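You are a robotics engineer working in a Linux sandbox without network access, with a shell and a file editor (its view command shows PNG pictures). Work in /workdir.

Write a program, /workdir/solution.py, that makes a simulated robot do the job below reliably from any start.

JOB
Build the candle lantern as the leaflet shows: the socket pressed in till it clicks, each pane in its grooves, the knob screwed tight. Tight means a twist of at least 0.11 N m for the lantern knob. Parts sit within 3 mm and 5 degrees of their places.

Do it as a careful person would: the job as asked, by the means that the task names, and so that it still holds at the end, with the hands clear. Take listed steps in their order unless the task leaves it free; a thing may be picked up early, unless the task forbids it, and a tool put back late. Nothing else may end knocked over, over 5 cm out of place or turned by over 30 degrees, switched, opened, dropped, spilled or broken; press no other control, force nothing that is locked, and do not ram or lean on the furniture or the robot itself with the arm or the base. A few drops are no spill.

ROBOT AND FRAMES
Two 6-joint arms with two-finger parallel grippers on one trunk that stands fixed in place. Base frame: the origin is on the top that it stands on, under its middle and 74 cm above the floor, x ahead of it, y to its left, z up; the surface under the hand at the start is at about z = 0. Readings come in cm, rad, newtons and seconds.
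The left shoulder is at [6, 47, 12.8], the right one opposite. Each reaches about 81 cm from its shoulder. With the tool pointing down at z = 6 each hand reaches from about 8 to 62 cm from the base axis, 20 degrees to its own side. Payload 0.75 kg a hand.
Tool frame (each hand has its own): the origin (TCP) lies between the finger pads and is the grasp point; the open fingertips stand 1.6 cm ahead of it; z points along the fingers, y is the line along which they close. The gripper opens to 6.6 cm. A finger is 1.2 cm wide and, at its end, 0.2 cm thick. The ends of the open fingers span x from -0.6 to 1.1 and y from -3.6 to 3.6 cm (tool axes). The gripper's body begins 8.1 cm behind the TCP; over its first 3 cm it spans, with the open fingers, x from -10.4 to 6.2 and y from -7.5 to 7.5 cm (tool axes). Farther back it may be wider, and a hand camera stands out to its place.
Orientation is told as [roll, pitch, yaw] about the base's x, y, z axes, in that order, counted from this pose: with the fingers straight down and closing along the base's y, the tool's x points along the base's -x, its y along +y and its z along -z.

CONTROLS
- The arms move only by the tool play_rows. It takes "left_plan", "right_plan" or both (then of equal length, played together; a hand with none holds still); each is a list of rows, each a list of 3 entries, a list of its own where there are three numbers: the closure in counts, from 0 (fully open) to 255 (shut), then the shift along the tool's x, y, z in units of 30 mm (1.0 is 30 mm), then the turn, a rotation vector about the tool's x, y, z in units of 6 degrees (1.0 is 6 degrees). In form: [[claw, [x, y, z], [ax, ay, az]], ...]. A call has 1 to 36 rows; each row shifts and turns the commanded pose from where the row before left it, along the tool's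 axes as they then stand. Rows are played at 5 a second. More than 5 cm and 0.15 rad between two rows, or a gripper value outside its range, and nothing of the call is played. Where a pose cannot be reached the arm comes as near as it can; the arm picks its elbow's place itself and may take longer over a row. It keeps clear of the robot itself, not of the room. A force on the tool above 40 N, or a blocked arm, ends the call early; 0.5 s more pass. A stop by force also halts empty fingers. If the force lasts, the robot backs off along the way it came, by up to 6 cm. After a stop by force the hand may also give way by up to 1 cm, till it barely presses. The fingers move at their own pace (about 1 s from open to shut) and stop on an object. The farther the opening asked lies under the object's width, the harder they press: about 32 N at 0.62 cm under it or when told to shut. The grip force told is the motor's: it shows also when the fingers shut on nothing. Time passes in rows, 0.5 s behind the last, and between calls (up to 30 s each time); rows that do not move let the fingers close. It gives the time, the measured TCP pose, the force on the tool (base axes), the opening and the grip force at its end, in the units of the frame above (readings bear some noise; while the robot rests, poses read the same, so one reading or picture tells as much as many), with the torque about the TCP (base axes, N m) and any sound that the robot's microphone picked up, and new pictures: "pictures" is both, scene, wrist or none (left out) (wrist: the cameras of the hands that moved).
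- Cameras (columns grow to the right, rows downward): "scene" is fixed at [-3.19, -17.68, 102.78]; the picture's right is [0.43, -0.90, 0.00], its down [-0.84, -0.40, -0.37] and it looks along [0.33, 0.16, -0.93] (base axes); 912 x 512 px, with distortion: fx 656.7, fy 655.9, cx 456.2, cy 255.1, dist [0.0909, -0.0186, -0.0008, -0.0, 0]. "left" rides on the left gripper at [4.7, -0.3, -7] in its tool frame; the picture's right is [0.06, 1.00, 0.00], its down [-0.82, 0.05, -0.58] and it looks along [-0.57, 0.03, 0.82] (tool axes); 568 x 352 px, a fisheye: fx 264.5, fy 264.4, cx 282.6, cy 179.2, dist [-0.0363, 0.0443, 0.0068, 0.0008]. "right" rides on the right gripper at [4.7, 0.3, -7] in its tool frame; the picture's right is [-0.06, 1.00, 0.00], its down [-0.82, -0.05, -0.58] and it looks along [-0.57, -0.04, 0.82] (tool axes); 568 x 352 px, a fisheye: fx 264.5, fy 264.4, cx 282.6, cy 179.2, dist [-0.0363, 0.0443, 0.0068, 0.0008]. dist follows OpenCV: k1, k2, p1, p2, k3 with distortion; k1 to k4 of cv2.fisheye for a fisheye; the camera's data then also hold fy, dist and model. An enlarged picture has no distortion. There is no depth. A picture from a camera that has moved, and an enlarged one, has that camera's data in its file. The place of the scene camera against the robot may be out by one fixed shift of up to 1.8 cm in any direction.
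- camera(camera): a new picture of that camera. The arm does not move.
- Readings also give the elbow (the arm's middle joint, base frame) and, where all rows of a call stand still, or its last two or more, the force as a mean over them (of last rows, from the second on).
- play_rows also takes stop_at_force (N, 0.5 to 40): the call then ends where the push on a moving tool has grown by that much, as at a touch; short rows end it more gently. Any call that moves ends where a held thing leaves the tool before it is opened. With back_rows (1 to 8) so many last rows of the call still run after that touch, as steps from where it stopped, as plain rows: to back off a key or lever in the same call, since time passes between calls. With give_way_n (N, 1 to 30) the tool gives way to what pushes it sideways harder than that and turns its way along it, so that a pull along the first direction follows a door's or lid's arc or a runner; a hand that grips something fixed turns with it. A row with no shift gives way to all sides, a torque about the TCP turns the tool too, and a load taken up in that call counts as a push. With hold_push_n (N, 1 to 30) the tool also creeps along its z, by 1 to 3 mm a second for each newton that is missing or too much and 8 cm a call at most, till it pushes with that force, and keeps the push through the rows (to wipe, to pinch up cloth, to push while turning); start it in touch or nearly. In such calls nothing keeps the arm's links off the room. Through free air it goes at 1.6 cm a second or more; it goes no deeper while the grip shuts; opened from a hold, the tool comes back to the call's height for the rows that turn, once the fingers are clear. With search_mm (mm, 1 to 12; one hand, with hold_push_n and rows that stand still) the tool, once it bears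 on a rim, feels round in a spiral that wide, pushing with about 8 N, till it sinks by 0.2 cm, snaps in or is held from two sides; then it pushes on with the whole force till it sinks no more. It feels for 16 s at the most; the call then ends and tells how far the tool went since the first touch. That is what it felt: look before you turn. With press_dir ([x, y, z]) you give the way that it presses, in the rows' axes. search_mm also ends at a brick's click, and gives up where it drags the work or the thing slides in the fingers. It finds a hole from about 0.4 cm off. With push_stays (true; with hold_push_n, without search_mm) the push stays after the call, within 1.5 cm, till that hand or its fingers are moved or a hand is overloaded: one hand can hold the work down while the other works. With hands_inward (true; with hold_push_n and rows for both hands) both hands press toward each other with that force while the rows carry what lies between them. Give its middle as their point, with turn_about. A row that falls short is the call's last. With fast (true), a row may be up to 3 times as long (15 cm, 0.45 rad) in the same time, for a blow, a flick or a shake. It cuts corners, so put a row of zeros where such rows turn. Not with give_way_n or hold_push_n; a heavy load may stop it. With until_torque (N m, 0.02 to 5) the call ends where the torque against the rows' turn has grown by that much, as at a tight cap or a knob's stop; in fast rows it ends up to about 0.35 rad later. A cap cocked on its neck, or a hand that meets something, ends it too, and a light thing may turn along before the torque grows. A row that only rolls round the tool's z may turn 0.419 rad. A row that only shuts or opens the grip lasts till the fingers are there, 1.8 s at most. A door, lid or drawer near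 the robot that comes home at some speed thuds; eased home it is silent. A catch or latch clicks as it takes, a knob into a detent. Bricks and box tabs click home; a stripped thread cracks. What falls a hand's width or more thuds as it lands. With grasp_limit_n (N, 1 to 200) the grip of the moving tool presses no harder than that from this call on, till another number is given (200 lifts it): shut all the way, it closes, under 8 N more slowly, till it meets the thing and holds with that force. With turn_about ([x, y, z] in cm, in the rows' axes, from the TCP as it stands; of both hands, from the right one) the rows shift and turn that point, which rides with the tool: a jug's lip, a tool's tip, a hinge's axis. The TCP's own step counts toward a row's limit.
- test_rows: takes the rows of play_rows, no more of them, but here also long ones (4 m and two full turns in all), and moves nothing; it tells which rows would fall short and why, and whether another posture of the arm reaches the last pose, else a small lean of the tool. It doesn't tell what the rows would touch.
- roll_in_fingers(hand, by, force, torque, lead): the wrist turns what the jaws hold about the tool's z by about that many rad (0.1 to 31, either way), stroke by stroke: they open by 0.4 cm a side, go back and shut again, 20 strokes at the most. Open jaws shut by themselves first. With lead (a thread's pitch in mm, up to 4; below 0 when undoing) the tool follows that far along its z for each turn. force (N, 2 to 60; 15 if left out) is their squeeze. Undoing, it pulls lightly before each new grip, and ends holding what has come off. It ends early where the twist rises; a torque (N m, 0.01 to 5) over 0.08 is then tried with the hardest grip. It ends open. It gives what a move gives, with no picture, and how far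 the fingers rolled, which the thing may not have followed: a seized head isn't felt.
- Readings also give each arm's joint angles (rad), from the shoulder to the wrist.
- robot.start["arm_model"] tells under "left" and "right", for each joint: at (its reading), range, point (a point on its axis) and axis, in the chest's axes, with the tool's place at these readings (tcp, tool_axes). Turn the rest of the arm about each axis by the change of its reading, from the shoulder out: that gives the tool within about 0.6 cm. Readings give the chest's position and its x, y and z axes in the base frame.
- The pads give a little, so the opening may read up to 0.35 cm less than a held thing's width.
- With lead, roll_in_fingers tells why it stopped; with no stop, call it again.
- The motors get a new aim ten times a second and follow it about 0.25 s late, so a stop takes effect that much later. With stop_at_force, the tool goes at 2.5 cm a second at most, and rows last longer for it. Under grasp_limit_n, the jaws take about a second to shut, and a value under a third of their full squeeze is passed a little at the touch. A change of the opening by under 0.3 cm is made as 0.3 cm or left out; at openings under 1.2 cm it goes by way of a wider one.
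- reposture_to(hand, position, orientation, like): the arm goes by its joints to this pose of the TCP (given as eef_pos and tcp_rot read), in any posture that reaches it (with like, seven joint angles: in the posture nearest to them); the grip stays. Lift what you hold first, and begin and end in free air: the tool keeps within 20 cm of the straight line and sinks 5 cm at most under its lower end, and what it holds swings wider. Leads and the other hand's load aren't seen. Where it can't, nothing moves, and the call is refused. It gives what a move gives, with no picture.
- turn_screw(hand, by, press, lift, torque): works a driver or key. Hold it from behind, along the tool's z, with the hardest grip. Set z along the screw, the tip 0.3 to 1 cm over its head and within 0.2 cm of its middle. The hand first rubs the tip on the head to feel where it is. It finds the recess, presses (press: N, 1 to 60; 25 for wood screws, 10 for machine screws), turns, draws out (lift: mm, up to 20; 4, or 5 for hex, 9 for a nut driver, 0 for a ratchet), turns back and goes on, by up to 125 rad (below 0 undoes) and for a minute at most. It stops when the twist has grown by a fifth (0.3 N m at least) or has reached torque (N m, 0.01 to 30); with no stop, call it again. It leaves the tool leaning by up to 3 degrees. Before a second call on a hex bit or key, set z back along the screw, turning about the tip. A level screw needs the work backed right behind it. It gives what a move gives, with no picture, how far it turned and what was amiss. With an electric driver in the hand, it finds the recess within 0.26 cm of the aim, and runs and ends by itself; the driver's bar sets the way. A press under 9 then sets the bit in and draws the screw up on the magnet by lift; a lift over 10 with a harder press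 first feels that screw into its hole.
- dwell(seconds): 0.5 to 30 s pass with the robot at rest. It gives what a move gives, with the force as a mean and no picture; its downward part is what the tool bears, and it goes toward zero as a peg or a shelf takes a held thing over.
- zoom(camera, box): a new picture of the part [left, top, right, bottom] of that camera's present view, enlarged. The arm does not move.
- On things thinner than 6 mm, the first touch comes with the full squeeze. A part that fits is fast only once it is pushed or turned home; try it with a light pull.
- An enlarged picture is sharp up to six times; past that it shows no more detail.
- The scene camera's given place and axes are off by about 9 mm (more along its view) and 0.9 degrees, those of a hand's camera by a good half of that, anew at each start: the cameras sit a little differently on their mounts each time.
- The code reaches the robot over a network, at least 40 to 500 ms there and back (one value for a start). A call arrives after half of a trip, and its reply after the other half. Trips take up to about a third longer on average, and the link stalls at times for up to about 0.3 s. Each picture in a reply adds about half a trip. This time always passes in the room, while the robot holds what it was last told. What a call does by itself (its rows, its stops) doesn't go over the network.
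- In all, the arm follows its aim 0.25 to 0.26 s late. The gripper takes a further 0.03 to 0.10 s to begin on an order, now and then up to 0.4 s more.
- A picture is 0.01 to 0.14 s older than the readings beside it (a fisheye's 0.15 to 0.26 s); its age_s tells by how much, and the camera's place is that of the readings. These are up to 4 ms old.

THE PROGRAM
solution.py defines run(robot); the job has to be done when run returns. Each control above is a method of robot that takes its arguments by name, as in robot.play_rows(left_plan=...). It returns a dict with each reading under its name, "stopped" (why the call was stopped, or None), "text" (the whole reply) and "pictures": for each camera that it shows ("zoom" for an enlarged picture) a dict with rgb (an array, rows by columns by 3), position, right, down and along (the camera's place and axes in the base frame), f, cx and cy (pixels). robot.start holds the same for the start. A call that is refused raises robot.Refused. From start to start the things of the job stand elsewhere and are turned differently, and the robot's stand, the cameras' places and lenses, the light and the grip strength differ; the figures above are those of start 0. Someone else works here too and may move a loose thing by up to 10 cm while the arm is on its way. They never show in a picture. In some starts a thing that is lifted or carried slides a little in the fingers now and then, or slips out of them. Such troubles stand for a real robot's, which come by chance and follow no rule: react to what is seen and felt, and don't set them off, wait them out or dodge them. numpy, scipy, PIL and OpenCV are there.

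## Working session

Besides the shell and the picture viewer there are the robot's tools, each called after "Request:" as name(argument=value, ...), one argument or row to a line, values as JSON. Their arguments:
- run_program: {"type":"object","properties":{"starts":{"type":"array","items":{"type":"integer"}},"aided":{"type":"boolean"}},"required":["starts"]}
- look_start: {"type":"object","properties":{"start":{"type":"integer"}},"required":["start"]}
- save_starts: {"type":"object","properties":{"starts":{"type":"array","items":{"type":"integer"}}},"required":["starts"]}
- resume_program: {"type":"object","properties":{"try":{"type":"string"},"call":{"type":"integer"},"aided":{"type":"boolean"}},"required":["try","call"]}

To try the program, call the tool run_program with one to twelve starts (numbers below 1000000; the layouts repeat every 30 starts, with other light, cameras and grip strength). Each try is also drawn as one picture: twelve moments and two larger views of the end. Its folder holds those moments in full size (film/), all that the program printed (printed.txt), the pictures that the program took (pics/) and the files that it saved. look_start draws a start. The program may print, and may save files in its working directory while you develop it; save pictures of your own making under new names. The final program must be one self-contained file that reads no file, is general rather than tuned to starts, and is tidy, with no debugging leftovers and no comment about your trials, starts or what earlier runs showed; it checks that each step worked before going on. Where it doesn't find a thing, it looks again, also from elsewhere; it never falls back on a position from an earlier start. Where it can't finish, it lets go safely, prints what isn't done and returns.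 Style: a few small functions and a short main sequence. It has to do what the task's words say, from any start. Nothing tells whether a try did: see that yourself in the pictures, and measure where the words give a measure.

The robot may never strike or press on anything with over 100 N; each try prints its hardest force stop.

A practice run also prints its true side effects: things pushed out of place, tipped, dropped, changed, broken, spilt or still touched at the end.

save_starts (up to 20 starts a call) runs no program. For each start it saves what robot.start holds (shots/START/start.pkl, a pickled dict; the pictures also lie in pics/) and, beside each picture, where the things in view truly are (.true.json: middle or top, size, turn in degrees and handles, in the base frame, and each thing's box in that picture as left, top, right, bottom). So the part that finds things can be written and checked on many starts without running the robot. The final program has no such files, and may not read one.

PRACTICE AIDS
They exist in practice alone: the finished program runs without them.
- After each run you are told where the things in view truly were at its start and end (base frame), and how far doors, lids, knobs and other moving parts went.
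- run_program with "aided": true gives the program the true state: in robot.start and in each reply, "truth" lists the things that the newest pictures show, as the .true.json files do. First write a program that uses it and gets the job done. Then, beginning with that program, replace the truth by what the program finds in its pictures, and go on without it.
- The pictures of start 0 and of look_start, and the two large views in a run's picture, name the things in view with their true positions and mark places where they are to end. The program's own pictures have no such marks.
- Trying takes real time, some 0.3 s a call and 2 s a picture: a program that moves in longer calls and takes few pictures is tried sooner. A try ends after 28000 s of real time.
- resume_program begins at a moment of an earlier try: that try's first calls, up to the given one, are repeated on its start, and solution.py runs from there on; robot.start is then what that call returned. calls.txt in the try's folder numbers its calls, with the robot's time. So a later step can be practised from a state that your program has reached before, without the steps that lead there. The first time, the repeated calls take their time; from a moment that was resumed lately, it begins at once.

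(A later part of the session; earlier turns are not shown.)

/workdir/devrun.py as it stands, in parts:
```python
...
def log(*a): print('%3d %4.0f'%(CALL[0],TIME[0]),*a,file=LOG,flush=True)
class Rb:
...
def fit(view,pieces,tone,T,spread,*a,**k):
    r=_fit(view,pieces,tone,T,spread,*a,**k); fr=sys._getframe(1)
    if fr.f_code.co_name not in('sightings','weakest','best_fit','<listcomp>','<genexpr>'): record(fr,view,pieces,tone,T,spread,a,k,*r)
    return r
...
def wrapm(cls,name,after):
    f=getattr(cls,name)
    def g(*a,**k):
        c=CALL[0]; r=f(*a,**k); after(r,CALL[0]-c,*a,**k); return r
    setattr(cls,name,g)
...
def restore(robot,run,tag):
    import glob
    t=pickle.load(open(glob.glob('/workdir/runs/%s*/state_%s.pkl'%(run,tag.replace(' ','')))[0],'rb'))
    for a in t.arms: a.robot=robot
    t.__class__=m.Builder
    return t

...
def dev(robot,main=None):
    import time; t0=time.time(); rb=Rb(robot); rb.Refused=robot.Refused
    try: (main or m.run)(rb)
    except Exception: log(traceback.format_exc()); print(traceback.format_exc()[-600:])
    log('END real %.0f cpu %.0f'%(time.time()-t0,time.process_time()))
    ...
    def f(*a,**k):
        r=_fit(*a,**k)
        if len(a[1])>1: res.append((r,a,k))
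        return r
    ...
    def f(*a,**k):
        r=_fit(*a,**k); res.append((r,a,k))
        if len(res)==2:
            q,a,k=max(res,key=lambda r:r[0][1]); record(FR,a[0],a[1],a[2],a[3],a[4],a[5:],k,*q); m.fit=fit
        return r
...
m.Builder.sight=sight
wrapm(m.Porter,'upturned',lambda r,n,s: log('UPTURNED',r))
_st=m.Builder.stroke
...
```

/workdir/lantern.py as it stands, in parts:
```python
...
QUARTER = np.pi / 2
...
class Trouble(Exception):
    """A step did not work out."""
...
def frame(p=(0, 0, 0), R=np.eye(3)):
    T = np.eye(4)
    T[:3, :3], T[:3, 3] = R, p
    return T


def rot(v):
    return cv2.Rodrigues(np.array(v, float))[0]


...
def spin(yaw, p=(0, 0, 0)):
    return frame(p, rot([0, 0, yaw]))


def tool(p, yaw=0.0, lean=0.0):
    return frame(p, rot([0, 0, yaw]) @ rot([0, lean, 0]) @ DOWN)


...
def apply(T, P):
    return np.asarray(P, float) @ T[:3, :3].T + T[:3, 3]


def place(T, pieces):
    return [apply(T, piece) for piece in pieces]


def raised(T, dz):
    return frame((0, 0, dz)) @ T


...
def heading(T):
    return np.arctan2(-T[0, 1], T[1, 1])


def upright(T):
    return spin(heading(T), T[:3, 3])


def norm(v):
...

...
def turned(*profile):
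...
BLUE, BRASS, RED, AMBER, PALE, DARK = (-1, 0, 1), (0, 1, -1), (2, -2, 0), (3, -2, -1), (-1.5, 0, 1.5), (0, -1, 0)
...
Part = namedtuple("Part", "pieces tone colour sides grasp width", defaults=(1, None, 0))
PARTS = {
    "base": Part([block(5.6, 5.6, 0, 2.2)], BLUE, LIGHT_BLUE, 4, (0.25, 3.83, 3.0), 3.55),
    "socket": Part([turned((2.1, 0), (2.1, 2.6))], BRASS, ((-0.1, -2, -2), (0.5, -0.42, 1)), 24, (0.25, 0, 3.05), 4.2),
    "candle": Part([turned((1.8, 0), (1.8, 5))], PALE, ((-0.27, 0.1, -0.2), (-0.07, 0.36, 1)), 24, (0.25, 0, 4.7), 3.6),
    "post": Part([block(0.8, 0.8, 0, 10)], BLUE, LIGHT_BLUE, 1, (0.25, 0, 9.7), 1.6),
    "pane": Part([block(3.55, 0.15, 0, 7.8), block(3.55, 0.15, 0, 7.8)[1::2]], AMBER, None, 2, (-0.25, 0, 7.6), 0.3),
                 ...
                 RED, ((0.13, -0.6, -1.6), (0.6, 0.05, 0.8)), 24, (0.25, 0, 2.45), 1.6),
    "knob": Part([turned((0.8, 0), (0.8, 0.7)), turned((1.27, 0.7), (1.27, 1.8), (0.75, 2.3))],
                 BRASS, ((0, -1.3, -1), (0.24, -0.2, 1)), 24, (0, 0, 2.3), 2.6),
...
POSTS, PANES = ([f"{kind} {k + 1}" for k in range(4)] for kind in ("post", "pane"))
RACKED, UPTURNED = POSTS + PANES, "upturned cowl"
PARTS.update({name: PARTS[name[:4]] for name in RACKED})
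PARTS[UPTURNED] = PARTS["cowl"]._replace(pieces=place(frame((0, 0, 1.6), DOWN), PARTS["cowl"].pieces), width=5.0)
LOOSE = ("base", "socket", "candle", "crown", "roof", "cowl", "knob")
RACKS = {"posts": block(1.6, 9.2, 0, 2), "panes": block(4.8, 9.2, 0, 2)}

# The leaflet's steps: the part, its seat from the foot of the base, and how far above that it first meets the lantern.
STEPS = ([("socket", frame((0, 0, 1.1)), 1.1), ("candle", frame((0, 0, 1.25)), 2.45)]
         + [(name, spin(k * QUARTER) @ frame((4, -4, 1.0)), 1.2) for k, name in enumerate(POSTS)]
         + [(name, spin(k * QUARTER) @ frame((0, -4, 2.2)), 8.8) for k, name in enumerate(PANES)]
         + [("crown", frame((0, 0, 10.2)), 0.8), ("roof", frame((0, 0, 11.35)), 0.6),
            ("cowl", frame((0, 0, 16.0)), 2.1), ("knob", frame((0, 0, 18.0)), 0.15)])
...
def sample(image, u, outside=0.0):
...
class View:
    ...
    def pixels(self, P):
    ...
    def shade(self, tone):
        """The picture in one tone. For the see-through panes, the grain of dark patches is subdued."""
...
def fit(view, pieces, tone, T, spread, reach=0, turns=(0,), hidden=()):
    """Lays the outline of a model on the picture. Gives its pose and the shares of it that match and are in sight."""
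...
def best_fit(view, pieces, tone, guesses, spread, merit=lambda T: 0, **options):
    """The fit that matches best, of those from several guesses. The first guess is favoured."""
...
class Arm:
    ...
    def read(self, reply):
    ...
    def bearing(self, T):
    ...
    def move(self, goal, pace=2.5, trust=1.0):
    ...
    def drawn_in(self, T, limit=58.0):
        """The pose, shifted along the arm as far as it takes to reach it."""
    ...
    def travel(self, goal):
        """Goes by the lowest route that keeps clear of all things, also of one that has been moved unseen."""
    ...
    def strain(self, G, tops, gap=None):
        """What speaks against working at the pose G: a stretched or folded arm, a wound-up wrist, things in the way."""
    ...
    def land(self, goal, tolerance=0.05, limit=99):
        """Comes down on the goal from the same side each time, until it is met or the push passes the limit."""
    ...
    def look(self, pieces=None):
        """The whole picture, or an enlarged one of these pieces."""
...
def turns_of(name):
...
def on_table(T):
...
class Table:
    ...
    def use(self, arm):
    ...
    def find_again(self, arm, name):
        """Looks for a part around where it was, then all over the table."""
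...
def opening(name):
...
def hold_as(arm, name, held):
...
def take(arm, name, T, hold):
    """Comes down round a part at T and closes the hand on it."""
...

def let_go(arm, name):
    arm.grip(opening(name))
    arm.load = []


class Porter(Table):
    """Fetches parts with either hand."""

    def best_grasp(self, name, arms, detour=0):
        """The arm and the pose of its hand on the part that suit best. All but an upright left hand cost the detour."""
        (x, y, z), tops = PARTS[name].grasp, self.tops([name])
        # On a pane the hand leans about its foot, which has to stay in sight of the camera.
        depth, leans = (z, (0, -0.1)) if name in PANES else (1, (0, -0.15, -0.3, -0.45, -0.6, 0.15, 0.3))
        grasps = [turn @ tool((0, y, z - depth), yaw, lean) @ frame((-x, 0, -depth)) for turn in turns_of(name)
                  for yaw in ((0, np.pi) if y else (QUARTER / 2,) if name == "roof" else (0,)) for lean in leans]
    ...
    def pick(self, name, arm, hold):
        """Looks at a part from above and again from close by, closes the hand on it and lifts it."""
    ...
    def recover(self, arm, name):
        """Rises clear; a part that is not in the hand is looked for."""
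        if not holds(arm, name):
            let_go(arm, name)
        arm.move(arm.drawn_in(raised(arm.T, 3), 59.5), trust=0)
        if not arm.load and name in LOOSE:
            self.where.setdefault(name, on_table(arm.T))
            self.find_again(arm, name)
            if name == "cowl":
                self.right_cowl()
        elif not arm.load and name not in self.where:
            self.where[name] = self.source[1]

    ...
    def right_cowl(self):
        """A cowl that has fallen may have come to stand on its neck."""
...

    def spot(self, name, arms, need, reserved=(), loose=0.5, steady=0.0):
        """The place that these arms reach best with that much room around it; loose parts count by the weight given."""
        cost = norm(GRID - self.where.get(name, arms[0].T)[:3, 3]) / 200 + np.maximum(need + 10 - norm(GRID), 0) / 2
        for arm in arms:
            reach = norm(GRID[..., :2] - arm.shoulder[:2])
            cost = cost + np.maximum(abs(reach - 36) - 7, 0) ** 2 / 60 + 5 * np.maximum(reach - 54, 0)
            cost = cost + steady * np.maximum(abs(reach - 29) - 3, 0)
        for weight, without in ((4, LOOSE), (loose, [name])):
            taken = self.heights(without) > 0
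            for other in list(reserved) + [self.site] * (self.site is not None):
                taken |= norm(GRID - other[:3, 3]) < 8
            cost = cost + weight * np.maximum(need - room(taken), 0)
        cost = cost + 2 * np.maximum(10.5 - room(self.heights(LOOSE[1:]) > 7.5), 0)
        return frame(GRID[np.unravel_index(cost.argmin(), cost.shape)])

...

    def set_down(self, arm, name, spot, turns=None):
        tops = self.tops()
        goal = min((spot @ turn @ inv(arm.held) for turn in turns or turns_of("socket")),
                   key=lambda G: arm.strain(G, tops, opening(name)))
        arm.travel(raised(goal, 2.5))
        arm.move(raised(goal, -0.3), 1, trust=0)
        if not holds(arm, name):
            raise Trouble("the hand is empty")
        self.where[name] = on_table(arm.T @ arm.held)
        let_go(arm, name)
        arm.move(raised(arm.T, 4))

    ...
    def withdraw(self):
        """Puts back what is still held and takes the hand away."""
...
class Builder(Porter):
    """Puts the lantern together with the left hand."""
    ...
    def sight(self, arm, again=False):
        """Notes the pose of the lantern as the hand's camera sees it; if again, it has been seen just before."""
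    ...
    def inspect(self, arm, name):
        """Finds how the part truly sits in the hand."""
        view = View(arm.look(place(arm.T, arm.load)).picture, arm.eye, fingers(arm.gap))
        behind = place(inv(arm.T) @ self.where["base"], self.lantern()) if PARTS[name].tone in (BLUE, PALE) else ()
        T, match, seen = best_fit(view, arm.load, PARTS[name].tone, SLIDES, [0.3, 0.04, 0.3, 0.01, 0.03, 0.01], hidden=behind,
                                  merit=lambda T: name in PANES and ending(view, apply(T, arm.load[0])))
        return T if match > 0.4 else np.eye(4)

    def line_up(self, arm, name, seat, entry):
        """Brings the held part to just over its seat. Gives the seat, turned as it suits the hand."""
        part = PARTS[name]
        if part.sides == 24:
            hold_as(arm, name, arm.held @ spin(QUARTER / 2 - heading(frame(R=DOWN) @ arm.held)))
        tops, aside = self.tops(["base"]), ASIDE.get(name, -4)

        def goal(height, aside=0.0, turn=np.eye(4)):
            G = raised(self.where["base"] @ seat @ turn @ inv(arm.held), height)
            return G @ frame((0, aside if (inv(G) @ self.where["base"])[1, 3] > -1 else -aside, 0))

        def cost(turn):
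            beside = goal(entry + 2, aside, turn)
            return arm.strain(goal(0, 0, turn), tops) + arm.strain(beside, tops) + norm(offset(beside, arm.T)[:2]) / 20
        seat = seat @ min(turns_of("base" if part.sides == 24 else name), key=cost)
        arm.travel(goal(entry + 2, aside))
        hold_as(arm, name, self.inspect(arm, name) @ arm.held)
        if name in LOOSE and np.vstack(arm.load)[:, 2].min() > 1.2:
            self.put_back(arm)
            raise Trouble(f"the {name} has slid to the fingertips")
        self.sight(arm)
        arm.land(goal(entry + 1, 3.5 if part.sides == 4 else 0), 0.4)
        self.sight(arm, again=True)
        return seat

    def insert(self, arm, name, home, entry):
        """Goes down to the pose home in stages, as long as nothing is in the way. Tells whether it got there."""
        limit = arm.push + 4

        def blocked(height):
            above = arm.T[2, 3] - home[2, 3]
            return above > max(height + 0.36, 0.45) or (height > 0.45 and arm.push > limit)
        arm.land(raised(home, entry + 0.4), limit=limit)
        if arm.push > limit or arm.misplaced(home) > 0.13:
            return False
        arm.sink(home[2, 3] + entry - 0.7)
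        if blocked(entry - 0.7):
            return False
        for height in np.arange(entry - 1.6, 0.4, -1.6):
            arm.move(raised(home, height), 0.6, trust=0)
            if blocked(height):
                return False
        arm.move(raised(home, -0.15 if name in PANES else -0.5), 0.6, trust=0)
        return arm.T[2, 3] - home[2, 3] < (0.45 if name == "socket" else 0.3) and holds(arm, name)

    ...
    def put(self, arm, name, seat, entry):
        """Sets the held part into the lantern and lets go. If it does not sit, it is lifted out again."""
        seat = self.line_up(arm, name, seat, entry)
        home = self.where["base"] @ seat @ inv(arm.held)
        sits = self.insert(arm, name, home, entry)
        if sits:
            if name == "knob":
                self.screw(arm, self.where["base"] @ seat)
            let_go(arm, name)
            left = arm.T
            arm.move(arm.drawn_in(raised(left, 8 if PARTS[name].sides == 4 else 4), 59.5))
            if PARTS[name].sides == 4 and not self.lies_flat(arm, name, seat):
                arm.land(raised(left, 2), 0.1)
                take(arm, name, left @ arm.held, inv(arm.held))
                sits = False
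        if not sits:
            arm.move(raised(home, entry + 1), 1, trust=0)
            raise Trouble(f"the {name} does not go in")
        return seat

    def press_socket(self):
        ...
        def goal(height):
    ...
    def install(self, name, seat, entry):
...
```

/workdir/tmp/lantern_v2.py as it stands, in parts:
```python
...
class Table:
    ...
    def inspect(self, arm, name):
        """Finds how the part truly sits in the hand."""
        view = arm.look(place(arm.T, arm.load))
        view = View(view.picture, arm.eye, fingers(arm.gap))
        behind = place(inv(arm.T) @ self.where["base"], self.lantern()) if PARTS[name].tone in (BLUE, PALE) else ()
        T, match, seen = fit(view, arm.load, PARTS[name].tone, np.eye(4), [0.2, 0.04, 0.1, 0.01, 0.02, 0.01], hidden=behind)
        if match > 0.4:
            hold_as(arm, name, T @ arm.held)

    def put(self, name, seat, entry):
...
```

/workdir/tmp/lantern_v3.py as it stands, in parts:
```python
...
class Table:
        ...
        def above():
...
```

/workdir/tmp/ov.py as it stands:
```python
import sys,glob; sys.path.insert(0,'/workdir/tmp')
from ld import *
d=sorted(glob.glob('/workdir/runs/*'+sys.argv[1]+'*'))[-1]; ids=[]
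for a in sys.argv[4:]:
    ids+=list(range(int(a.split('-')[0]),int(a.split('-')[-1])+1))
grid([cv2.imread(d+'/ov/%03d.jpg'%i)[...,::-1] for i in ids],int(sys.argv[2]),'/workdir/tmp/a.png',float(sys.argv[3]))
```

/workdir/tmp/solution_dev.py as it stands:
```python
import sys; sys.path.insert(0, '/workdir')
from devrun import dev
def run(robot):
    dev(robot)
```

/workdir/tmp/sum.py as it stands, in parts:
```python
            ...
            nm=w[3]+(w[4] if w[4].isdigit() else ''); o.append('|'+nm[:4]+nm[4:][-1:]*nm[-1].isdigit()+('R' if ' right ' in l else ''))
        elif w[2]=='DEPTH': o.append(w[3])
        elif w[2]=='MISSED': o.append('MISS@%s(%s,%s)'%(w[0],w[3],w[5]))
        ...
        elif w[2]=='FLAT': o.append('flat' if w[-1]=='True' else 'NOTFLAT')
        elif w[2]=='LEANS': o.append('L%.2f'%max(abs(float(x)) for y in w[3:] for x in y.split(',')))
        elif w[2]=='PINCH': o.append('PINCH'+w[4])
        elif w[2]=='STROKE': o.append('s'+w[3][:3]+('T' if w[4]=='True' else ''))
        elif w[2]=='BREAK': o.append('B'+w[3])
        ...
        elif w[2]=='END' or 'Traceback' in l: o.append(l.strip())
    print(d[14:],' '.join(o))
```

View /workdir/tmp/a.png

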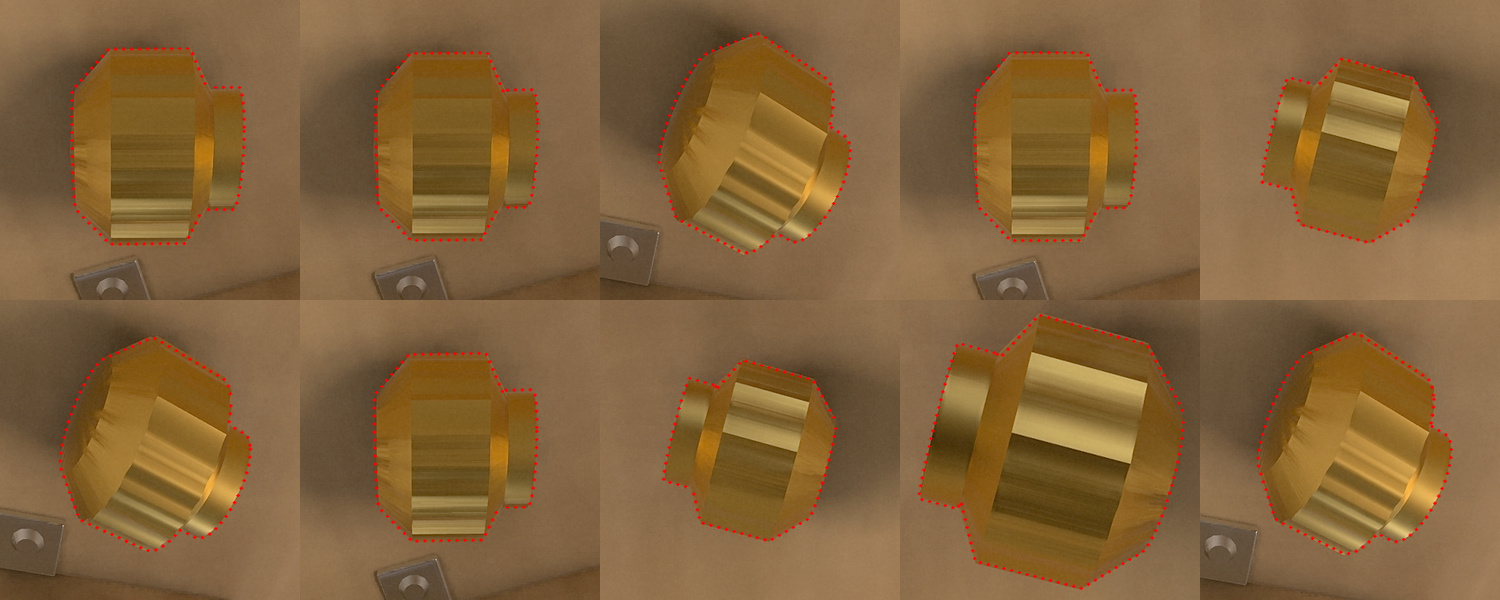

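```bash
cd /workdir && python - <<'E'
s=open('lantern.py').read()
def rep(old,new):
    global s
    assert s.count(old)==1,(s.count(old),old)
    s=s.replace(old,new)
rep('''Part([turned((0.8, 0), (0.8, 0.7)), turned((1.27, 0.7), (1.27, 1.8), (0.75, 2.3))],''',
    '''Part([turned((0.8, 0), (0.8, 0.4)), turned((0.7, 0.4), (1.27, 0.7), (1.27, 1.8), (0.78, 2.3))],''')
rep('''RACKED, UPTURNED = POSTS + PANES, "upturned cowl"
''','''RACKED, UPTURNED, LYING = POSTS + PANES, "upturned cowl", "lying knob"
''')
rep('''PARTS["cowl"].pieces), width=5.0)
''','''PARTS["cowl"].pieces), width=5.0)
PARTS[LYING] = PARTS["knob"]._replace(pieces=place(frame((-1.2, 0, 1.3), rot([0, QUARTER, 0])), PARTS["knob"].pieces), sides=4)
# How a part may lie after a fall; the height at which it is then gripped; the height and lean of the hand once it is upright.
FALLS = {"cowl": (UPTURNED, 1.55, 5.6, -1.3), "knob": (LYING, 1.3, 1.8, -0.7)}
''')
a=s.index('            if name == "cowl":\n                self.right_cowl()')
b=s.index('    def spot(self, name, arms, need')
s=s[:a]+'''            if name in FALLS:
                self.set_upright(name)
        elif not arm.load and name not in self.where:
            self.where[name] = self.source[1]

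    def fallen(self, name):
        """Looks from close above. Gives the pose of a knob that lies on its side, or of a cowl that shows no neck."""
        (arm, hold), part, was = self.best_grasp(name, self.arms), PARTS[name], self.where[name]
        self.use(arm).travel(arm.drawn_in(raised(was @ hold, 7), 59))
        view = arm.look(place(was, part.pieces))
        T, match, _ = best_fit(view, part.pieces, part.tone, [was, raised(was, 1.5)], [1, 1, 0.5, 0.003, 0.003, 0.003], reach=2.5)
        if name == "knob":
            fits = [fit(view, PARTS[LYING].pieces, BRASS, on_table(T) @ turn, [1, 1, 0.5, 0.01, 0.01, 0.2], 0.6) for turn in turns_of(name)]
            T, lying, _ = max(fits, key=lambda f: f[1])
            return on_table(T) if lying > max(match, 0.5) else None
        slope = np.hypot(*np.gradient(view.shade((1, 0, 0))))
        rings = [sample(slope, view.pixels(apply(T, turned((r, 0))))) for r in np.arange(0.75, 1.7, 0.04)]
        return was if match > 0.5 and np.percentile(np.max(rings, axis=0), 80) < 0.05 else None

    def turn_over(self, name, middle, height, lean):
        """Takes a fallen part to where the right hand has room, and there swings it upright."""
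        arm, hold = self.best_grasp(name, [self.right])
        if arm.strain(self.where[name] @ hold, self.tops([name]), opening(name)) > 15:
            self.pick(name, *self.best_grasp(name, self.arms))
            self.set_down(self.busy, name, self.spot(name, self.arms, 7, loose=4))
        self.pick(name, *self.best_grasp(name, [arm]))
        spot, tops = self.spot(name, [arm], 18, loose=4), self.tops()
        sideways = [spin(arm.bearing(spot) + side * QUARTER) for side in (-1, 1)]
        self.set_down(arm, name, spot, sideways)
        if name == UPTURNED:
            self.where[name] = max((spot @ turn for turn in sideways), key=lambda T: norm(tops - apply(T, (-14, 0, 0))).min())
        stand = self.where[name]
        self.pick(name, arm, tool((0, 0, middle), 0, 0.7) @ frame((-0.25, 0, -0.8)))
        for pose in (tool((0, 0, 9), 0, 0.3), tool((0, 0, 9), 0, lean), tool((0, 0, height + 1.5), 0, lean)):
            arm.move(stand @ pose)
        arm.move(raised(arm.T, height - arm.T[2, 3]), 0.6, trust=0)
        let_go(arm, name)
        arm.move(raised(arm.T, 6))

    def set_upright(self, name):
        lying = FALLS[name][0]
        for _ in range(5):
            T = self.fallen(name)
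            if T is None:
                return
            del self.where[name]
            self.where[lying] = T
            try:
                self.turn_over(*FALLS[name])
            except Trouble as trouble:
                print(f"{lying}: {trouble}")
                let_go(self.busy, lying)
                self.busy.move(self.busy.drawn_in(raised(self.busy.T, 3), 59.5), trust=0)
            self.where[name] = self.where.pop(lying, on_table(self.busy.T))
            self.find_again(self.busy, name)

'''+s[b:]
rep('''    def set_down(self, arm, name, spot, turns=None):
        tops = self.tops()
''','''    def stand(self, arm, name, spot, turns=None):
        """Brings the held part down on the table and opens the hand."""
        tops = self.tops()
''')
rep('''        let_go(arm, name)
        arm.move(raised(arm.T, 4))

    def put_back''','''        let_go(arm, name)

    def set_down(self, arm, name, spot, turns=None):
        self.stand(arm, name, spot, turns)
        arm.move(raised(arm.T, 4))

    def regrip(self, arm, name):
        """Stands a pane between the open fingers, where it comes square, and takes it anew."""
        self.stand(arm, name, self.spot(name, [arm], 7, loose=4))
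        x, y, z = PARTS[name].grasp
        take(arm, name, spin(heading(arm.T), self.where.pop(name)[:3, 3]), tool((0, y, z)) @ frame((-x, 0, 0)))
        arm.move(raised(arm.T, 2.2), 1)

    def put_back''')
rep('''        return T if match > 0.4 else np.eye(4)
''','''        if match > 0.4:
            hold_as(arm, name, T @ arm.held)
''')
rep('''        """Finds how the part truly sits in the hand."""''','''        """Notes how the part truly sits in the hand."""''')
rep('''        hold_as(arm, name, self.inspect(arm, name) @ arm.held)
        if name in LOOSE and np.vstack(arm.load)[:, 2].min() > 1.2:
            self.put_back(arm)
            raise Trouble(f"the {name} has slid to the fingertips")
        self.sight(arm)
        arm.land(goal(entry + 1, 3.5 if part.sides == 4 else 0), 0.4)
''','''        self.inspect(arm, name)
        if name not in POSTS and np.vstack(arm.load)[:, 2].min() > 1.2:
            self.regrip(arm, name) if name in PANES else self.put_back(arm)
            raise Trouble(f"the {name} has slid to the fingertips")
        self.sight(arm)
        arm.land(goal(entry + 1, 3.5 if part.sides == 4 else 0), 0.4)
        if name in PANES:
            self.inspect(arm, name)
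''')
rep('''< (0.45 if name == "socket" else 0.3) and holds''','''< (0.6 if name in PANES else 0.45 if name == "socket" else 0.3) and holds''')
rep('''            arm.move(raised(home, entry + 1), 1, trust=0)
            raise''','''            arm.move(raised(home, entry + 1), 1, trust=0)
            if name in PANES:
                self.regrip(arm, name)
            raise''')
open('lantern.py','w').write(s)
d=open('devrun.py').read()
d=d.replace("wrapm(m.Porter,'upturned',lambda r,n,s: log('UPTURNED',r))","wrapm(m.Porter,'fallen',lambda r,n,s,name: log('FALLEN',name,None if r is None else (r[:3,3],np.degrees(m.heading(r)))))\nwrapm(m.Porter,'regrip',lambda r,n,s,arm,name: log('REGRIP',name,arm.T[:3,3]))")
open('devrun.py','w').write(d)
E
python -c "import devrun" ; rm -rf ov log.txt
cat > solution.py <<'E'
import sys; sys.path.insert(0,'/workdir')
from devrun import dev, restore, m, log
def main(robot):
    t=restore(robot,'058_start134','trouble556')
    t.recover(t.right,'knob')
    t.install(*m.STEPS[-1]); t.withdraw(); print('built')
def run(robot): dev(robot,main)
E
sed -n 556,558p runs/058_start134/calls.txt | cut -c1-150
```

```text
556 986.7 s play_rows
557 988.1 s play_rows
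558 989.5 s play_rows
```

Request:
resume_program(
  try="058_start134",
  call=556,
)

```text
start 134: the program ran to its end; ended at 1415 s after 313 calls; force stops 0; side effects: none; picture: runs/059_start134/film.png
truly, at the start (base frame, cm): lantern base middle [36.1, -4.8, 1.1], turned -104.0 degrees; votive candle middle [16.4, -3.7, 2.9], turned -146.0 degrees; grooved post middle [25.5, 23.9, 5.5], turned 90.0 degrees; amber pane middle [38.5, 23.8, 4.4], turned 0.0 degrees; grooved post middle [25.5, 19.3, 5.5], turned 90.0 degrees; amber pane middle [38.5, 19.4, 4.4], turned 0.0 degrees; grooved post middle [25.5, 14.7, 5.5], turned 90.0 degrees; amber pane middle [38.5, 14.8, 4.4], turned 0.0 degrees; grooved post middle [25.5, 10.1, 5.5], turned 90.0 degrees; amber pane middle [38.5, 10.0, 4.4], turned 0.0 degrees; crown frame middle [23.0, -27.1, 0.9], turned 167.0 degrees; lantern roof middle [35.4, -54.5, 3.4], turned 22.0 degrees; copper cowl middle [36.9, -26.3, 0.8], turned -177.0 degrees; candle socket middle [20.5, 29.9, 1.3], turned 91.0 degrees; lantern knob middle [43.7, -16.4, 1.2], turned 167.0 degrees; wick bridge middle [34.5, 49.0, 0.8], turned -90.0 degrees
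truly, at the end (base frame, cm): lantern base middle [12.7, 17.4, 1.1], turned -125.0 degrees; votive candle middle [12.7, 17.4, 4.3], turned 119.0 degrees; grooved post middle [18.2, 18.4, 6.0], turned 145.0 degrees; amber pane middle [15.9, 15.1, 6.1], turned -126.0 degrees; grooved post middle [11.7, 23.0, 6.0], turned -125.0 degrees; amber pane middle [15.0, 20.6, 6.1], turned -36.0 degrees; grooved post middle [7.1, 16.4, 6.0], turned -36.0 degrees; amber pane middle [9.4, 19.7, 6.1], turned -126.0 degrees; grooved post middle [13.7, 11.8, 6.0], turned 55.0 degrees; amber pane middle [10.3, 14.1, 6.1], turned -35.0 degrees; crown frame middle [12.7, 17.4, 11.1], turned 145.0 degrees; lantern roof middle [12.7, 17.4, 14.7], turned 144.0 degrees; copper cowl middle [12.7, 17.4, 16.5], turned -147.0 degrees; candle socket middle [12.7, 17.4, 2.3], turned -167.0 degrees; lantern knob middle [12.8, 17.4, 18.4], turned -54.0 degrees; pouring pan middle [26.5, 49.0, 1.1], turned -90.0 degrees
built
```

```bash
cd /workdir; grep -v "push left\|lean\|SAVED\| land\|STROKE" runs/059_start134/log.txt | head -50 | cut -c1-150; grep STROKE runs/059_start134/log.txt | tail -2
```

```text
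  0    0 TROUBLE knob None right [ 40.21 -14.46  11.89] 0.0
  2  990  push right miss [ 0.03  0.01 -0.31] F [0.3, 0.5, -2.1]
 10 1008 fit#1 fallen knob p [36.96  4.49 -0.4 ] d [-0.48  0.04 -0.4 ] [ 0.   -0.02  0.  ] match 0.39 seen 1.00 f 923
 10 1008 fit#2 fallen knob p [36.95  4.66  0.11] d [-0.01  0.17  0.11] [  0.1    0.3  -15.92] match 0.44 seen 1.00 f 923
 10 1008 fit#3 fallen knob p [37.11  4.48 -0.3 ] d [ 0.16 -0.01 -0.3 ] [ 0.01 -0.1   6.16] match 0.37 seen 1.00 f 923
 10 1008 fit#4 fallen knob p [37.06  4.5  -0.29] d [ 0.11  0.   -0.29] [-0.03  0.03 -0.23] match 0.32 seen 1.00 f 923
 10 1008 fit#5 fallen knob p [36.99  4.6  -0.25] d [ 0.03  0.11 -0.25] [ 0.2  -0.2  -2.08] match 0.20 seen 1.00 f 923
 10 1008 fit#6 fallen knob p [36.94  4.57 -0.47] d [-0.01  0.08 -0.47] [ 0.53 -0.18  8.01] match 0.34 seen 1.00 f 923
 10 1008 fit#7 fallen knob p [36.93  4.61 -0.36] d [-0.03  0.12 -0.36] [ 0.1  -0.04  4.65] match 0.38 seen 1.00 f 923
 10 1008 fit#8 fallen knob p [36.92  4.62 -0.31] d [-0.03  0.13 -0.31] [ -0.01   0.   -10.07] match 0.40 seen 1.00 f 923
 10 1008 fit#9 fallen knob p [36.96  4.48 -0.58] d [ 0.   -0.01 -0.58] [0.05 0.04 5.19] match 0.34 seen 1.00 f 923
 10 1008 fit#10 fallen knob p [37.    4.46 -0.56] d [ 0.04 -0.03 -0.56] [-0.15 -0.21 -3.65] match 0.50 seen 1.00 f 923
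 10 1008 fit#11 fallen knob p [36.98  4.5  -0.42] d [ 0.02  0.01 -0.42] [ -0.12  -0.12 -12.54] match 0.35 seen 1.00 f 923
 10 1008 fit#12 fallen knob p [36.83  4.69  0.11] d [-0.13  0.2   0.11] [ 0.15  0.26 10.14] match 0.31 seen 1.00 f 923
 10 1008 fit#13 fallen knob p [36.85  4.69  0.09] d [-0.11  0.2   0.09] [ 0.14  0.13 -2.88] match 0.42 seen 1.00 f 923
 10 1008 fit#14 fallen knob p [36.95  4.6  -0.13] d [-0.    0.11 -0.13] [-0.02 -0.06 -1.83] match 0.25 seen 1.00 f 923
 10 1008 fit#15 fallen knob p [36.99  4.54 -0.29] d [ 0.03  0.04 -0.29] [-0.03  0.09  8.3 ] match 0.34 seen 1.00 f 923
 10 1008 fit#16 fallen knob p [37.01  4.5  -0.32] d [ 0.05  0.01 -0.32] [-0.11  0.18  0.19] match 0.40 seen 1.00 f 923
 10 1008 fit#17 fallen knob p [36.93  4.53 -0.29] d [-0.03  0.04 -0.29] [ 0.12 -0.14 -2.11] match 0.21 seen 1.00 f 923
 10 1008 fit#18 fallen knob p [36.9   4.49 -0.38] d [-0.05  0.   -0.38] [ 0.13 -0.07  5.4 ] match 0.41 seen 1.00 f 923
 10 1008 fit#19 fallen knob p [36.92  4.45 -0.64] d [-0.04 -0.05 -0.64] [ 0.08 -0.03 -1.34] match 0.43 seen 1.00 f 923
 10 1008 fit#20 fallen knob p [36.9   4.5  -0.38] d [-0.05  0.01 -0.38] [  0.12  -0.01 -11.1 ] match 0.36 seen 1.00 f 923
 10 1008 fit#21 fallen knob p [36.99  4.47 -0.39] d [ 0.03 -0.02 -0.39] [0.18 0.07 3.69] match 0.28 seen 1.00 f 923
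 10 1008 fit#22 fallen knob p [36.95  4.68  0.03] d [-0.01  0.19  0.03] [ 0.01  0.01 -2.58] match 0.39 seen 1.00 f 923
 10 1008 fit#23 fallen knob p [36.86  4.78  0.34] d [-0.1   0.28  0.34] [-0.03 -0.03 -4.42] match 0.27 seen 1.00 f 923
 10 1008 fit#24 fallen knob p [36.91  4.61 -0.  ] d [-0.04  0.12 -0.  ] [ 0.22  0.59 11.54] match 0.78 seen 1.00 f 923
 10 1008 fit#25 fallen knob p [36.91  4.61 -0.  ] d [-0.04  0.12 -0.  ] [ 0.21  0.6  -3.51] match 0.78 seen 1.00 f 923
 10 1008 FALLEN knob (array([36.91,  4.61, -0.  ]), np.float64(-18.495133718888884))
 10 1008 PICK lying knob right [36.91  4.61 -0.  ]
 14 1022 fit#26 measure lying knob p [36.96  4.6  -0.01] d [ 0.04 -0.01 -0.01] [1.29 2.08 1.73] match 0.78 seen 1.00 f 825
 18 1028 fit#27 measure lying knob p [37.    4.62 -0.2 ] d [ 0.05  0.02 -0.19] [ 0.11  0.26 -0.19] match 0.78 seen 1.00 f 948
 19 1029  push right miss [ 0.07 -0.09 -0.15] F [-0.1, -1.2, 1.2]
 20 1030  push right miss [ 0.03 -0.02 -0.06] F [-0.3, -0.9, -2.2]
 21 1032  grip right 2.23 33.5 [36.93  4.38  2.18]
 24 1039  push right miss [0.   0.09 0.18] F [-1.2, -1.5, 7.8]
 26 1042 PICK lying knob right [ 29.   -10.39  -0.  ]
 29 1050 fit#28 measure lying knob p [ 28.68 -11.04  -0.29] d [-0.32 -0.65 -0.29] [ 0.08 -0.37  0.21] match 0.81 seen 1.00 f 1012
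 32 1053 fit#29 measure lying knob p [ 28.66 -10.86  -0.43] d [-0.02  0.18 -0.14] [ 0.04  0.06 -0.12] match 0.65 seen 1.00 f 1005
 33 1055  push right miss [-0.08 -0.14 -0.13] F [0.2, -2.0, 0.8]
 34 1056  push right miss [ 0.18  0.14 -0.05] F [1.3, 0.9, -1.9]
 35 1057  grip right 2.47 32.9 [ 29.48 -11.06   1.5 ]
 40 1067  push right miss [0.05 0.12 0.98] F [-3.8, -1.6, 14.9]
 47 1081 fit#30 fallen knob p [ 29.01 -11.01  -0.09] d [ 0.02  0.18 -0.09] [ 0.02 -0.01  0.01] match 0.73 seen 1.00 f 906
 47 1081 fit#31 fallen knob p [ 29.   -10.98  -0.02] d [-0.01  0.03 -0.02] [-0.01  0.03  0.87] match 0.26 seen 1.00 f 906
 47 1081 fit#32 fallen knob p [ 28.97 -11.01   0.  ] d [-0.03 -0.    0.  ] [-0.03  0.07  1.92] match 0.35 seen 1.00 f 906
 47 1081 fit#33 fallen knob p [ 29.   -11.01  -0.03] d [-0.    0.01 -0.03] [-0.13  0.25  1.33] match 0.44 seen 1.00 f 906
 47 1081 fit#34 fallen knob p [ 28.96 -11.04   0.09] d [-0.04 -0.03  0.09] [-0.12  0.12  0.34] match 0.51 seen 1.00 f 906
 47 1081 fit#35 fallen knob p [ 28.99 -11.05   0.08] d [-0.02 -0.03  0.08] [ 0.   -0.01  2.26] match 0.43 seen 1.00 f 906
 47 1081 fit#36 fallen knob p [ 29.   -11.04   0.04] d [-0.   -0.03  0.04] [-0.29  0.07  1.97] match 0.45 seen 1.00 f 906
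 47 1081 fit#37 fallen knob p [ 29.02 -10.99  -0.07] d [ 0.01  0.02 -0.07] [-0.2   0.02 -3.62] match 0.45 seen 1.00 f 906
286 1382 STROKE 4.18 False push 8.9 gap 2.41 moved [ 0.01 -0.   -0.15] 4 0 1 4 6 0 2 5 4 1 1 3 -1 1 4 0 -1 5 2
308 1406 STROKE 2.35 True push 8.4 gap 2.43 moved [ 0.09 -0.02 -0.05] -2 1 3 0 2 3 4 -1 8 5 8 5 12 13 13 17 21
```

```bash
cd /workdir && cat > solution.py <<'E'
import sys; sys.path.insert(0,'/workdir')
from devrun import dev, restore, m, log
def main(robot):
    t=restore(robot,'058_start124','trouble345')
    t.regrip(t.left,'pane 1')
    pick=t.pick
    def pick2(name,arm,hold):
        pick(name,arm,hold); t.regrip(arm,name); t.regrip(arm,name)
    m.Builder.pick=lambda s,*a: pick2(*a)
    for step in m.STEPS[6:10]: t.install(*step)
    t.withdraw(); print('panes in')
def run(robot): dev(robot,main)
E
```

```text
(no output)
```

Request:
resume_program(
  try="058_start124",
  call=345,
)

```text
start 124: the program ran to its end; ended at 1009 s after 181 calls; force stops 0; side effects: none; picture: runs/060_start124/film.png
truly, at the start (base frame, cm): lantern base middle [22.2, -14.4, 1.1], turned 99.0 degrees; votive candle middle [34.4, -3.2, 2.9], turned 43.0 degrees; grooved post middle [20.5, 18.9, 5.5], turned 90.0 degrees; amber pane middle [33.5, 18.8, 4.4], turned 0.0 degrees; grooved post middle [20.5, 14.3, 5.5], turned 90.0 degrees; amber pane middle [33.5, 14.4, 4.4], turned 0.0 degrees; grooved post middle [20.5, 9.7, 5.5], turned 90.0 degrees; amber pane middle [33.5, 9.8, 4.4], turned 0.0 degrees; grooved post middle [20.5, 5.1, 5.5], turned 90.0 degrees; amber pane middle [33.5, 5.0, 4.4], turned 0.0 degrees; crown frame middle [-0.7, -27.3, 0.9], turned 57.0 degrees; lantern roof middle [27.7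, -54.4, 3.4], turned -14.0 degrees; copper cowl middle [39.5, -21.3, 0.8], turned -54.0 degrees; candle socket middle [41.7, 8.0, 1.3], turned -90.0 degrees; lantern knob middle [34.2, -34.0, 1.2], turned 46.0 degrees; lantern leaflet middle [56.2, -18.8, 13.3], turned -85.0 degrees
truly, at the end (base frame, cm): lantern base middle [7.8, 20.6, 1.1], turned 50.0 degrees; votive candle middle [7.8, 20.6, 4.3], turned -34.0 degrees; grooved post middle [13.4, 21.1, 6.0], turned 139.0 degrees; amber pane middle [10.8, 18.0, 6.1], turned -130.0 degrees; grooved post middle [7.3, 26.3, 6.0], turned -130.0 degrees; amber pane middle [10.4, 23.6, 6.1], turned -40.0 degrees; grooved post middle [2.1, 20.1, 6.0], turned -40.0 degrees; amber pane middle [4.7, 23.3, 6.1], turned -130.0 degrees; grooved post middle [8.3, 15.0, 6.0], turned 50.0 degrees; amber pane middle [5.2, 17.5, 6.1], turned -40.0 degrees; crown frame middle [-0.7, -27.3, 0.9], turned 57.0 degrees; lantern roof middle [27.7, -54.4, 3.4], turned -14.0 degrees; copper cowl middle [39.5, -21.3, 0.8], turned -54.0 degrees; candle socket middle [7.8, 20.6, 2.3], turned 4.0 degrees; lantern knob middle [34.2, -34.0, 1.2], turned 46.0 degrees; thumb nut middle [37.0, 53.0, 0.8], turned -90.0 degrees
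panes in
```

```bash
cd /workdir; grep -v "push left\|lean\|SAVED\| land\|STROKE\|sight\|free\|measure" runs/060_start124/log.txt | cut -c1-140; python tmp/ov.py 060_start124 4 0.6 $(grep "inspect" runs/060_start124/log.txt | awk '{print substr($3,5)}')
```

```text
  5  695  grip left 0.2 26.0 [36.5  27.98  7.57]
  6  697 REGRIP pane 1 [36.21 28.14  9.69]
  8  702 fit#1 inspect pane 1 p [-1.19  0.    0.06] d [-1.19  0.    0.06] [-0.34  0.38 -0.12] match 0.81 seen 0.69 f 463
 11  706 fit#3 inspect pane 1 p [ 0.    0.   -0.01] d [ 0.    0.   -0.01] [ 0.26 -0.06 -0.21] match 0.87 seen 0.69 f 484
 21  727  sink dz 0.07 F [-1.1, 0.0, 0.7] turn [-0.02  0.02 -0.19] tq [ 0.    0.04 -0.  ]
 27  736 DEPTH -0.07 off 0.05
 32  743 LEANS +0.01,+0.01 -0.01,+0.00 -0.00,+0.03 -0.01,-0.03
 32  743 PICK pane 2 left [33.8  14.41  0.5 ]
 42  764  grip left 0.2 26.1 [33.48 14.27  7.65]
 49  777  grip left 0.2 26.1 [37.04 27.82  7.85]
 50  779 REGRIP pane 2 [37.19 27.71 10.08]
 56  789  grip left 0.2 26.3 [36.8  28.25  7.53]
 57  791 REGRIP pane 2 [36.76 28.28  9.85]
 59  794 fit#12 inspect pane 2 p [ 0.19 -0.02  0.28] d [ 0.19 -0.02  0.28] [-0.18  0.56 -0.35] match 0.78 seen 0.68 f 459
 62  799 fit#14 inspect pane 2 p [ 0.07  0.01 -0.21] d [ 0.07  0.01 -0.21] [ 0.01 -0.44  0.07] match 0.89 seen 0.69 f 462
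 69  813  sink dz 0.13 F [0.5, -0.1, 1.0] turn [-0.03 -0.02 -0.26] tq [ 0.03 -0.03 -0.01]
 75  822 DEPTH -0.03 off 0.04
 80  829 LEANS +0.01,-0.04 +0.01,-0.00 -0.02,+0.02 -0.02,-0.02
 80  829 PICK pane 3 left [33.74  9.81  0.5 ]
 87  839  grip left 0.2 26.1 [33.44  9.66  7.58]
 94  854  grip left 0.2 25.6 [36.39 28.16  7.29]
 95  855 REGRIP pane 3 [36.43 28.14  9.45]
101  865  grip left 0.2 25.6 [36.14 27.97  7.49]
102  867 REGRIP pane 3 [36.02 27.94  9.85]
104  874 fit#23 inspect pane 3 p [ 0.21 -0.01  0.45] d [ 0.21 -0.01  0.45] [-0.08  0.98 -0.26] match 0.90 seen 0.68 f 458
107  878 fit#25 inspect pane 3 p [ 0.05  0.   -0.03] d [ 0.05  0.   -0.03] [-0.01 -0.33 -0.01] match 0.88 seen 0.68 f 469
112  888  sink dz 0.02 F [1.0, 0.1, 1.5] turn [ 0.01 -1.94 -2.33] tq [-0.02  0.03  0.04]
118  897 DEPTH -0.07 off 0.12
123  903 LEANS -0.01,-0.02 +0.01,-0.00 -0.02,+0.02 -0.00,-0.01
123  903 PICK pane 4 left [33.67  5.21  0.5 ]
131  918  grip left 0.23 26.4 [33.62  4.7   7.8 ]
137  930  grip left 0.2 26.0 [43.16 26.21  7.72]
138  932 REGRIP pane 4 [43.13 26.24 10.04]
143  940  grip left 0.2 26.6 [42.77 26.7   7.63]
144  942 REGRIP pane 4 [42.77 26.83  9.82]
146  948 fit#34 inspect pane 4 p [ 0.24 -0.01  0.09] d [ 0.24 -0.01  0.09] [-0.14 -0.08 -0.34] match 0.90 seen 0.68 f 463
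149  952 fit#36 inspect pane 4 p [ 0.04  0.   -0.02] d [ 0.04  0.   -0.02] [-0.05 -0.17  0.07] match 0.92 seen 0.68 f 462
155  964  sink dz -0.05 F [0.2, -1.2, 1.8] turn [-0.05 -0.06 -0.45] tq [-0.01 -0.01  0.02]
161  974 DEPTH -0.08 off 0.03
166  979 LEANS -0.02,-0.02 +0.01,-0.01 -0.01,+0.00 -0.08,+0.02
166  979 PINCH post 4 1.5707963267948966
175  997  grip left 1.52 26.3 [ 8.16 14.64 11.68]
180 1002 LEANS -0.01,-0.01 +0.01,-0.01 +0.03,+0.01 -0.01,+0.00
181 1009 END real 415 cpu 21
```

View /workdir/tmp/a.png

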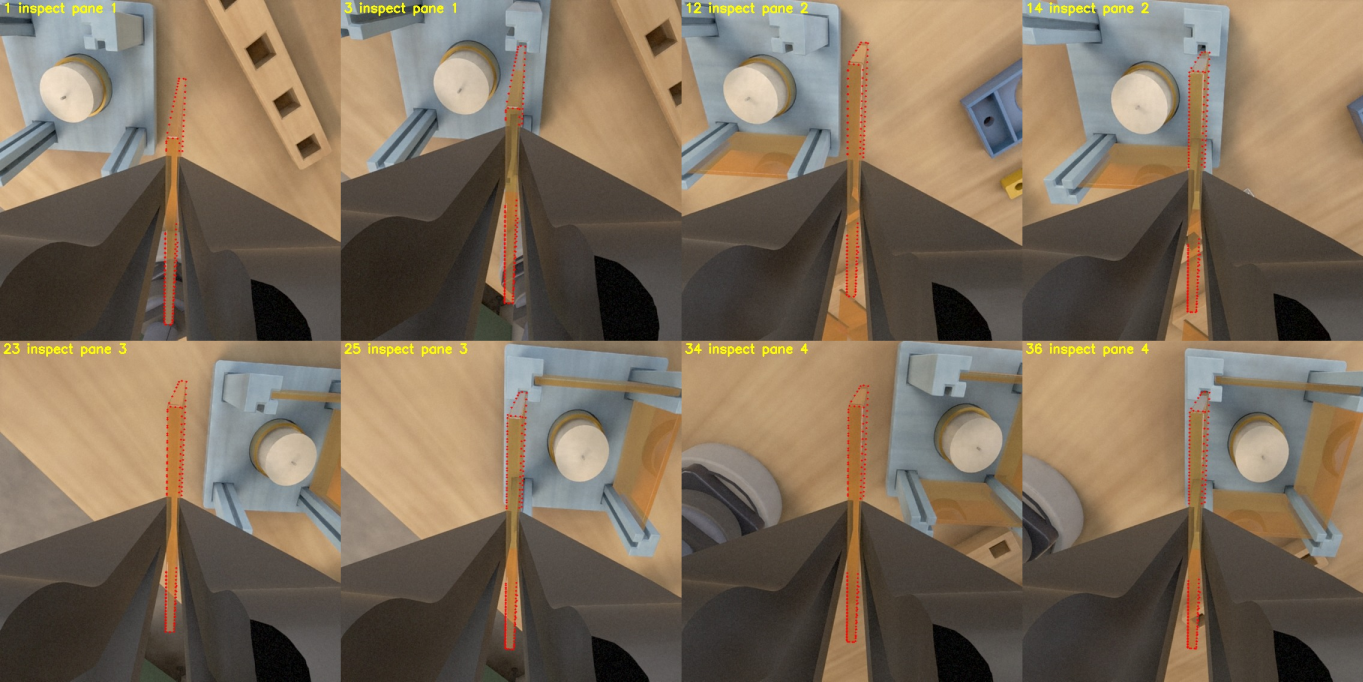

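```bash
cd /workdir && cp lantern.py tmp/lantern_v11.py && cp tmp/solution_dev.py solution.py && python - <<'E'
d=open('devrun.py').read()
d=d.replace("not in('sightings','weakest','best_fit','<listcomp>','<genexpr>')","not in('sightings','weakest','best_fit','fallen','<listcomp>','<genexpr>')")
open('devrun.py','w').write(d)
s=open('tmp/sum.py').read()
s=s.replace("o.append('s'+w[3][:3]+('T' if w[4]=='True' else ''))","o.extend(['T%s(%s)'%(w[3][:3],','.join(w[-3:]))] if w[4]=='True' else [] if w[3][0]=='4' else ['s'+w[3][:3]])\n        elif w[2]=='REGRIP': o.append('regrip')")
s=s.replace("""o.append('!!@%s '%w[0]+re.sub(r'\\s+',' ',l[l.index("(")+1:].strip()))""","""o.append('!!@%s '%w[0]+' '.join(l.split("'")[1].split()[-3:]))""")
s=s.replace("elif w[2]=='DEPTH': o.append(w[3])","elif w[2]=='DEPTH': o.extend([w[3]] if float(w[3])>.1 else [])")
s=s.replace("elif w[2]=='LEANS': o.append('L%.2f'%max(abs(float(x)) for y in w[3:] for x in y.split(',')))","elif w[2]=='LEANS': o.extend('L%.2f'%x for x in [max(abs(float(x)) for y in w[3:] for x in y.split(','))] if x>.07)")
s=s.replace("print(d[14:],' '.join(o))","print(d[23:],re.sub(r'(\\|p(ost|ane)\\d )+(?=\\|)','',' '.join(o)))")
open('tmp/sum.py','w').write(s)
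E
python tmp/sum.py 058_start12[58]
```

```text
125 |baseR |base |sockR |sock snap |cand |crowR |crow flat |roofR |roof MISS@430(0.45,0.31) !!@431 not go in flat |cowlR |cowl |knobR |knob s2.2 T2.3(18,18,22) flat 759 1305 END real 1460 cpu 78
128 |sockR |baseR |base |sockR |sock snap |cand |pane3 MISS@349(0.34,0.20) !!@350 not go in |crowR |crow flat |roofR |roof MISS@478(0.53,0.27) !!@479 not go in flat |cowlR !!@505 from the fingers |uptuR |uptuR |cowlR |cowl |knobR |knob s1.9 T2.9(8,27,24) flat 858 1461 END real 1618 cpu 83
```

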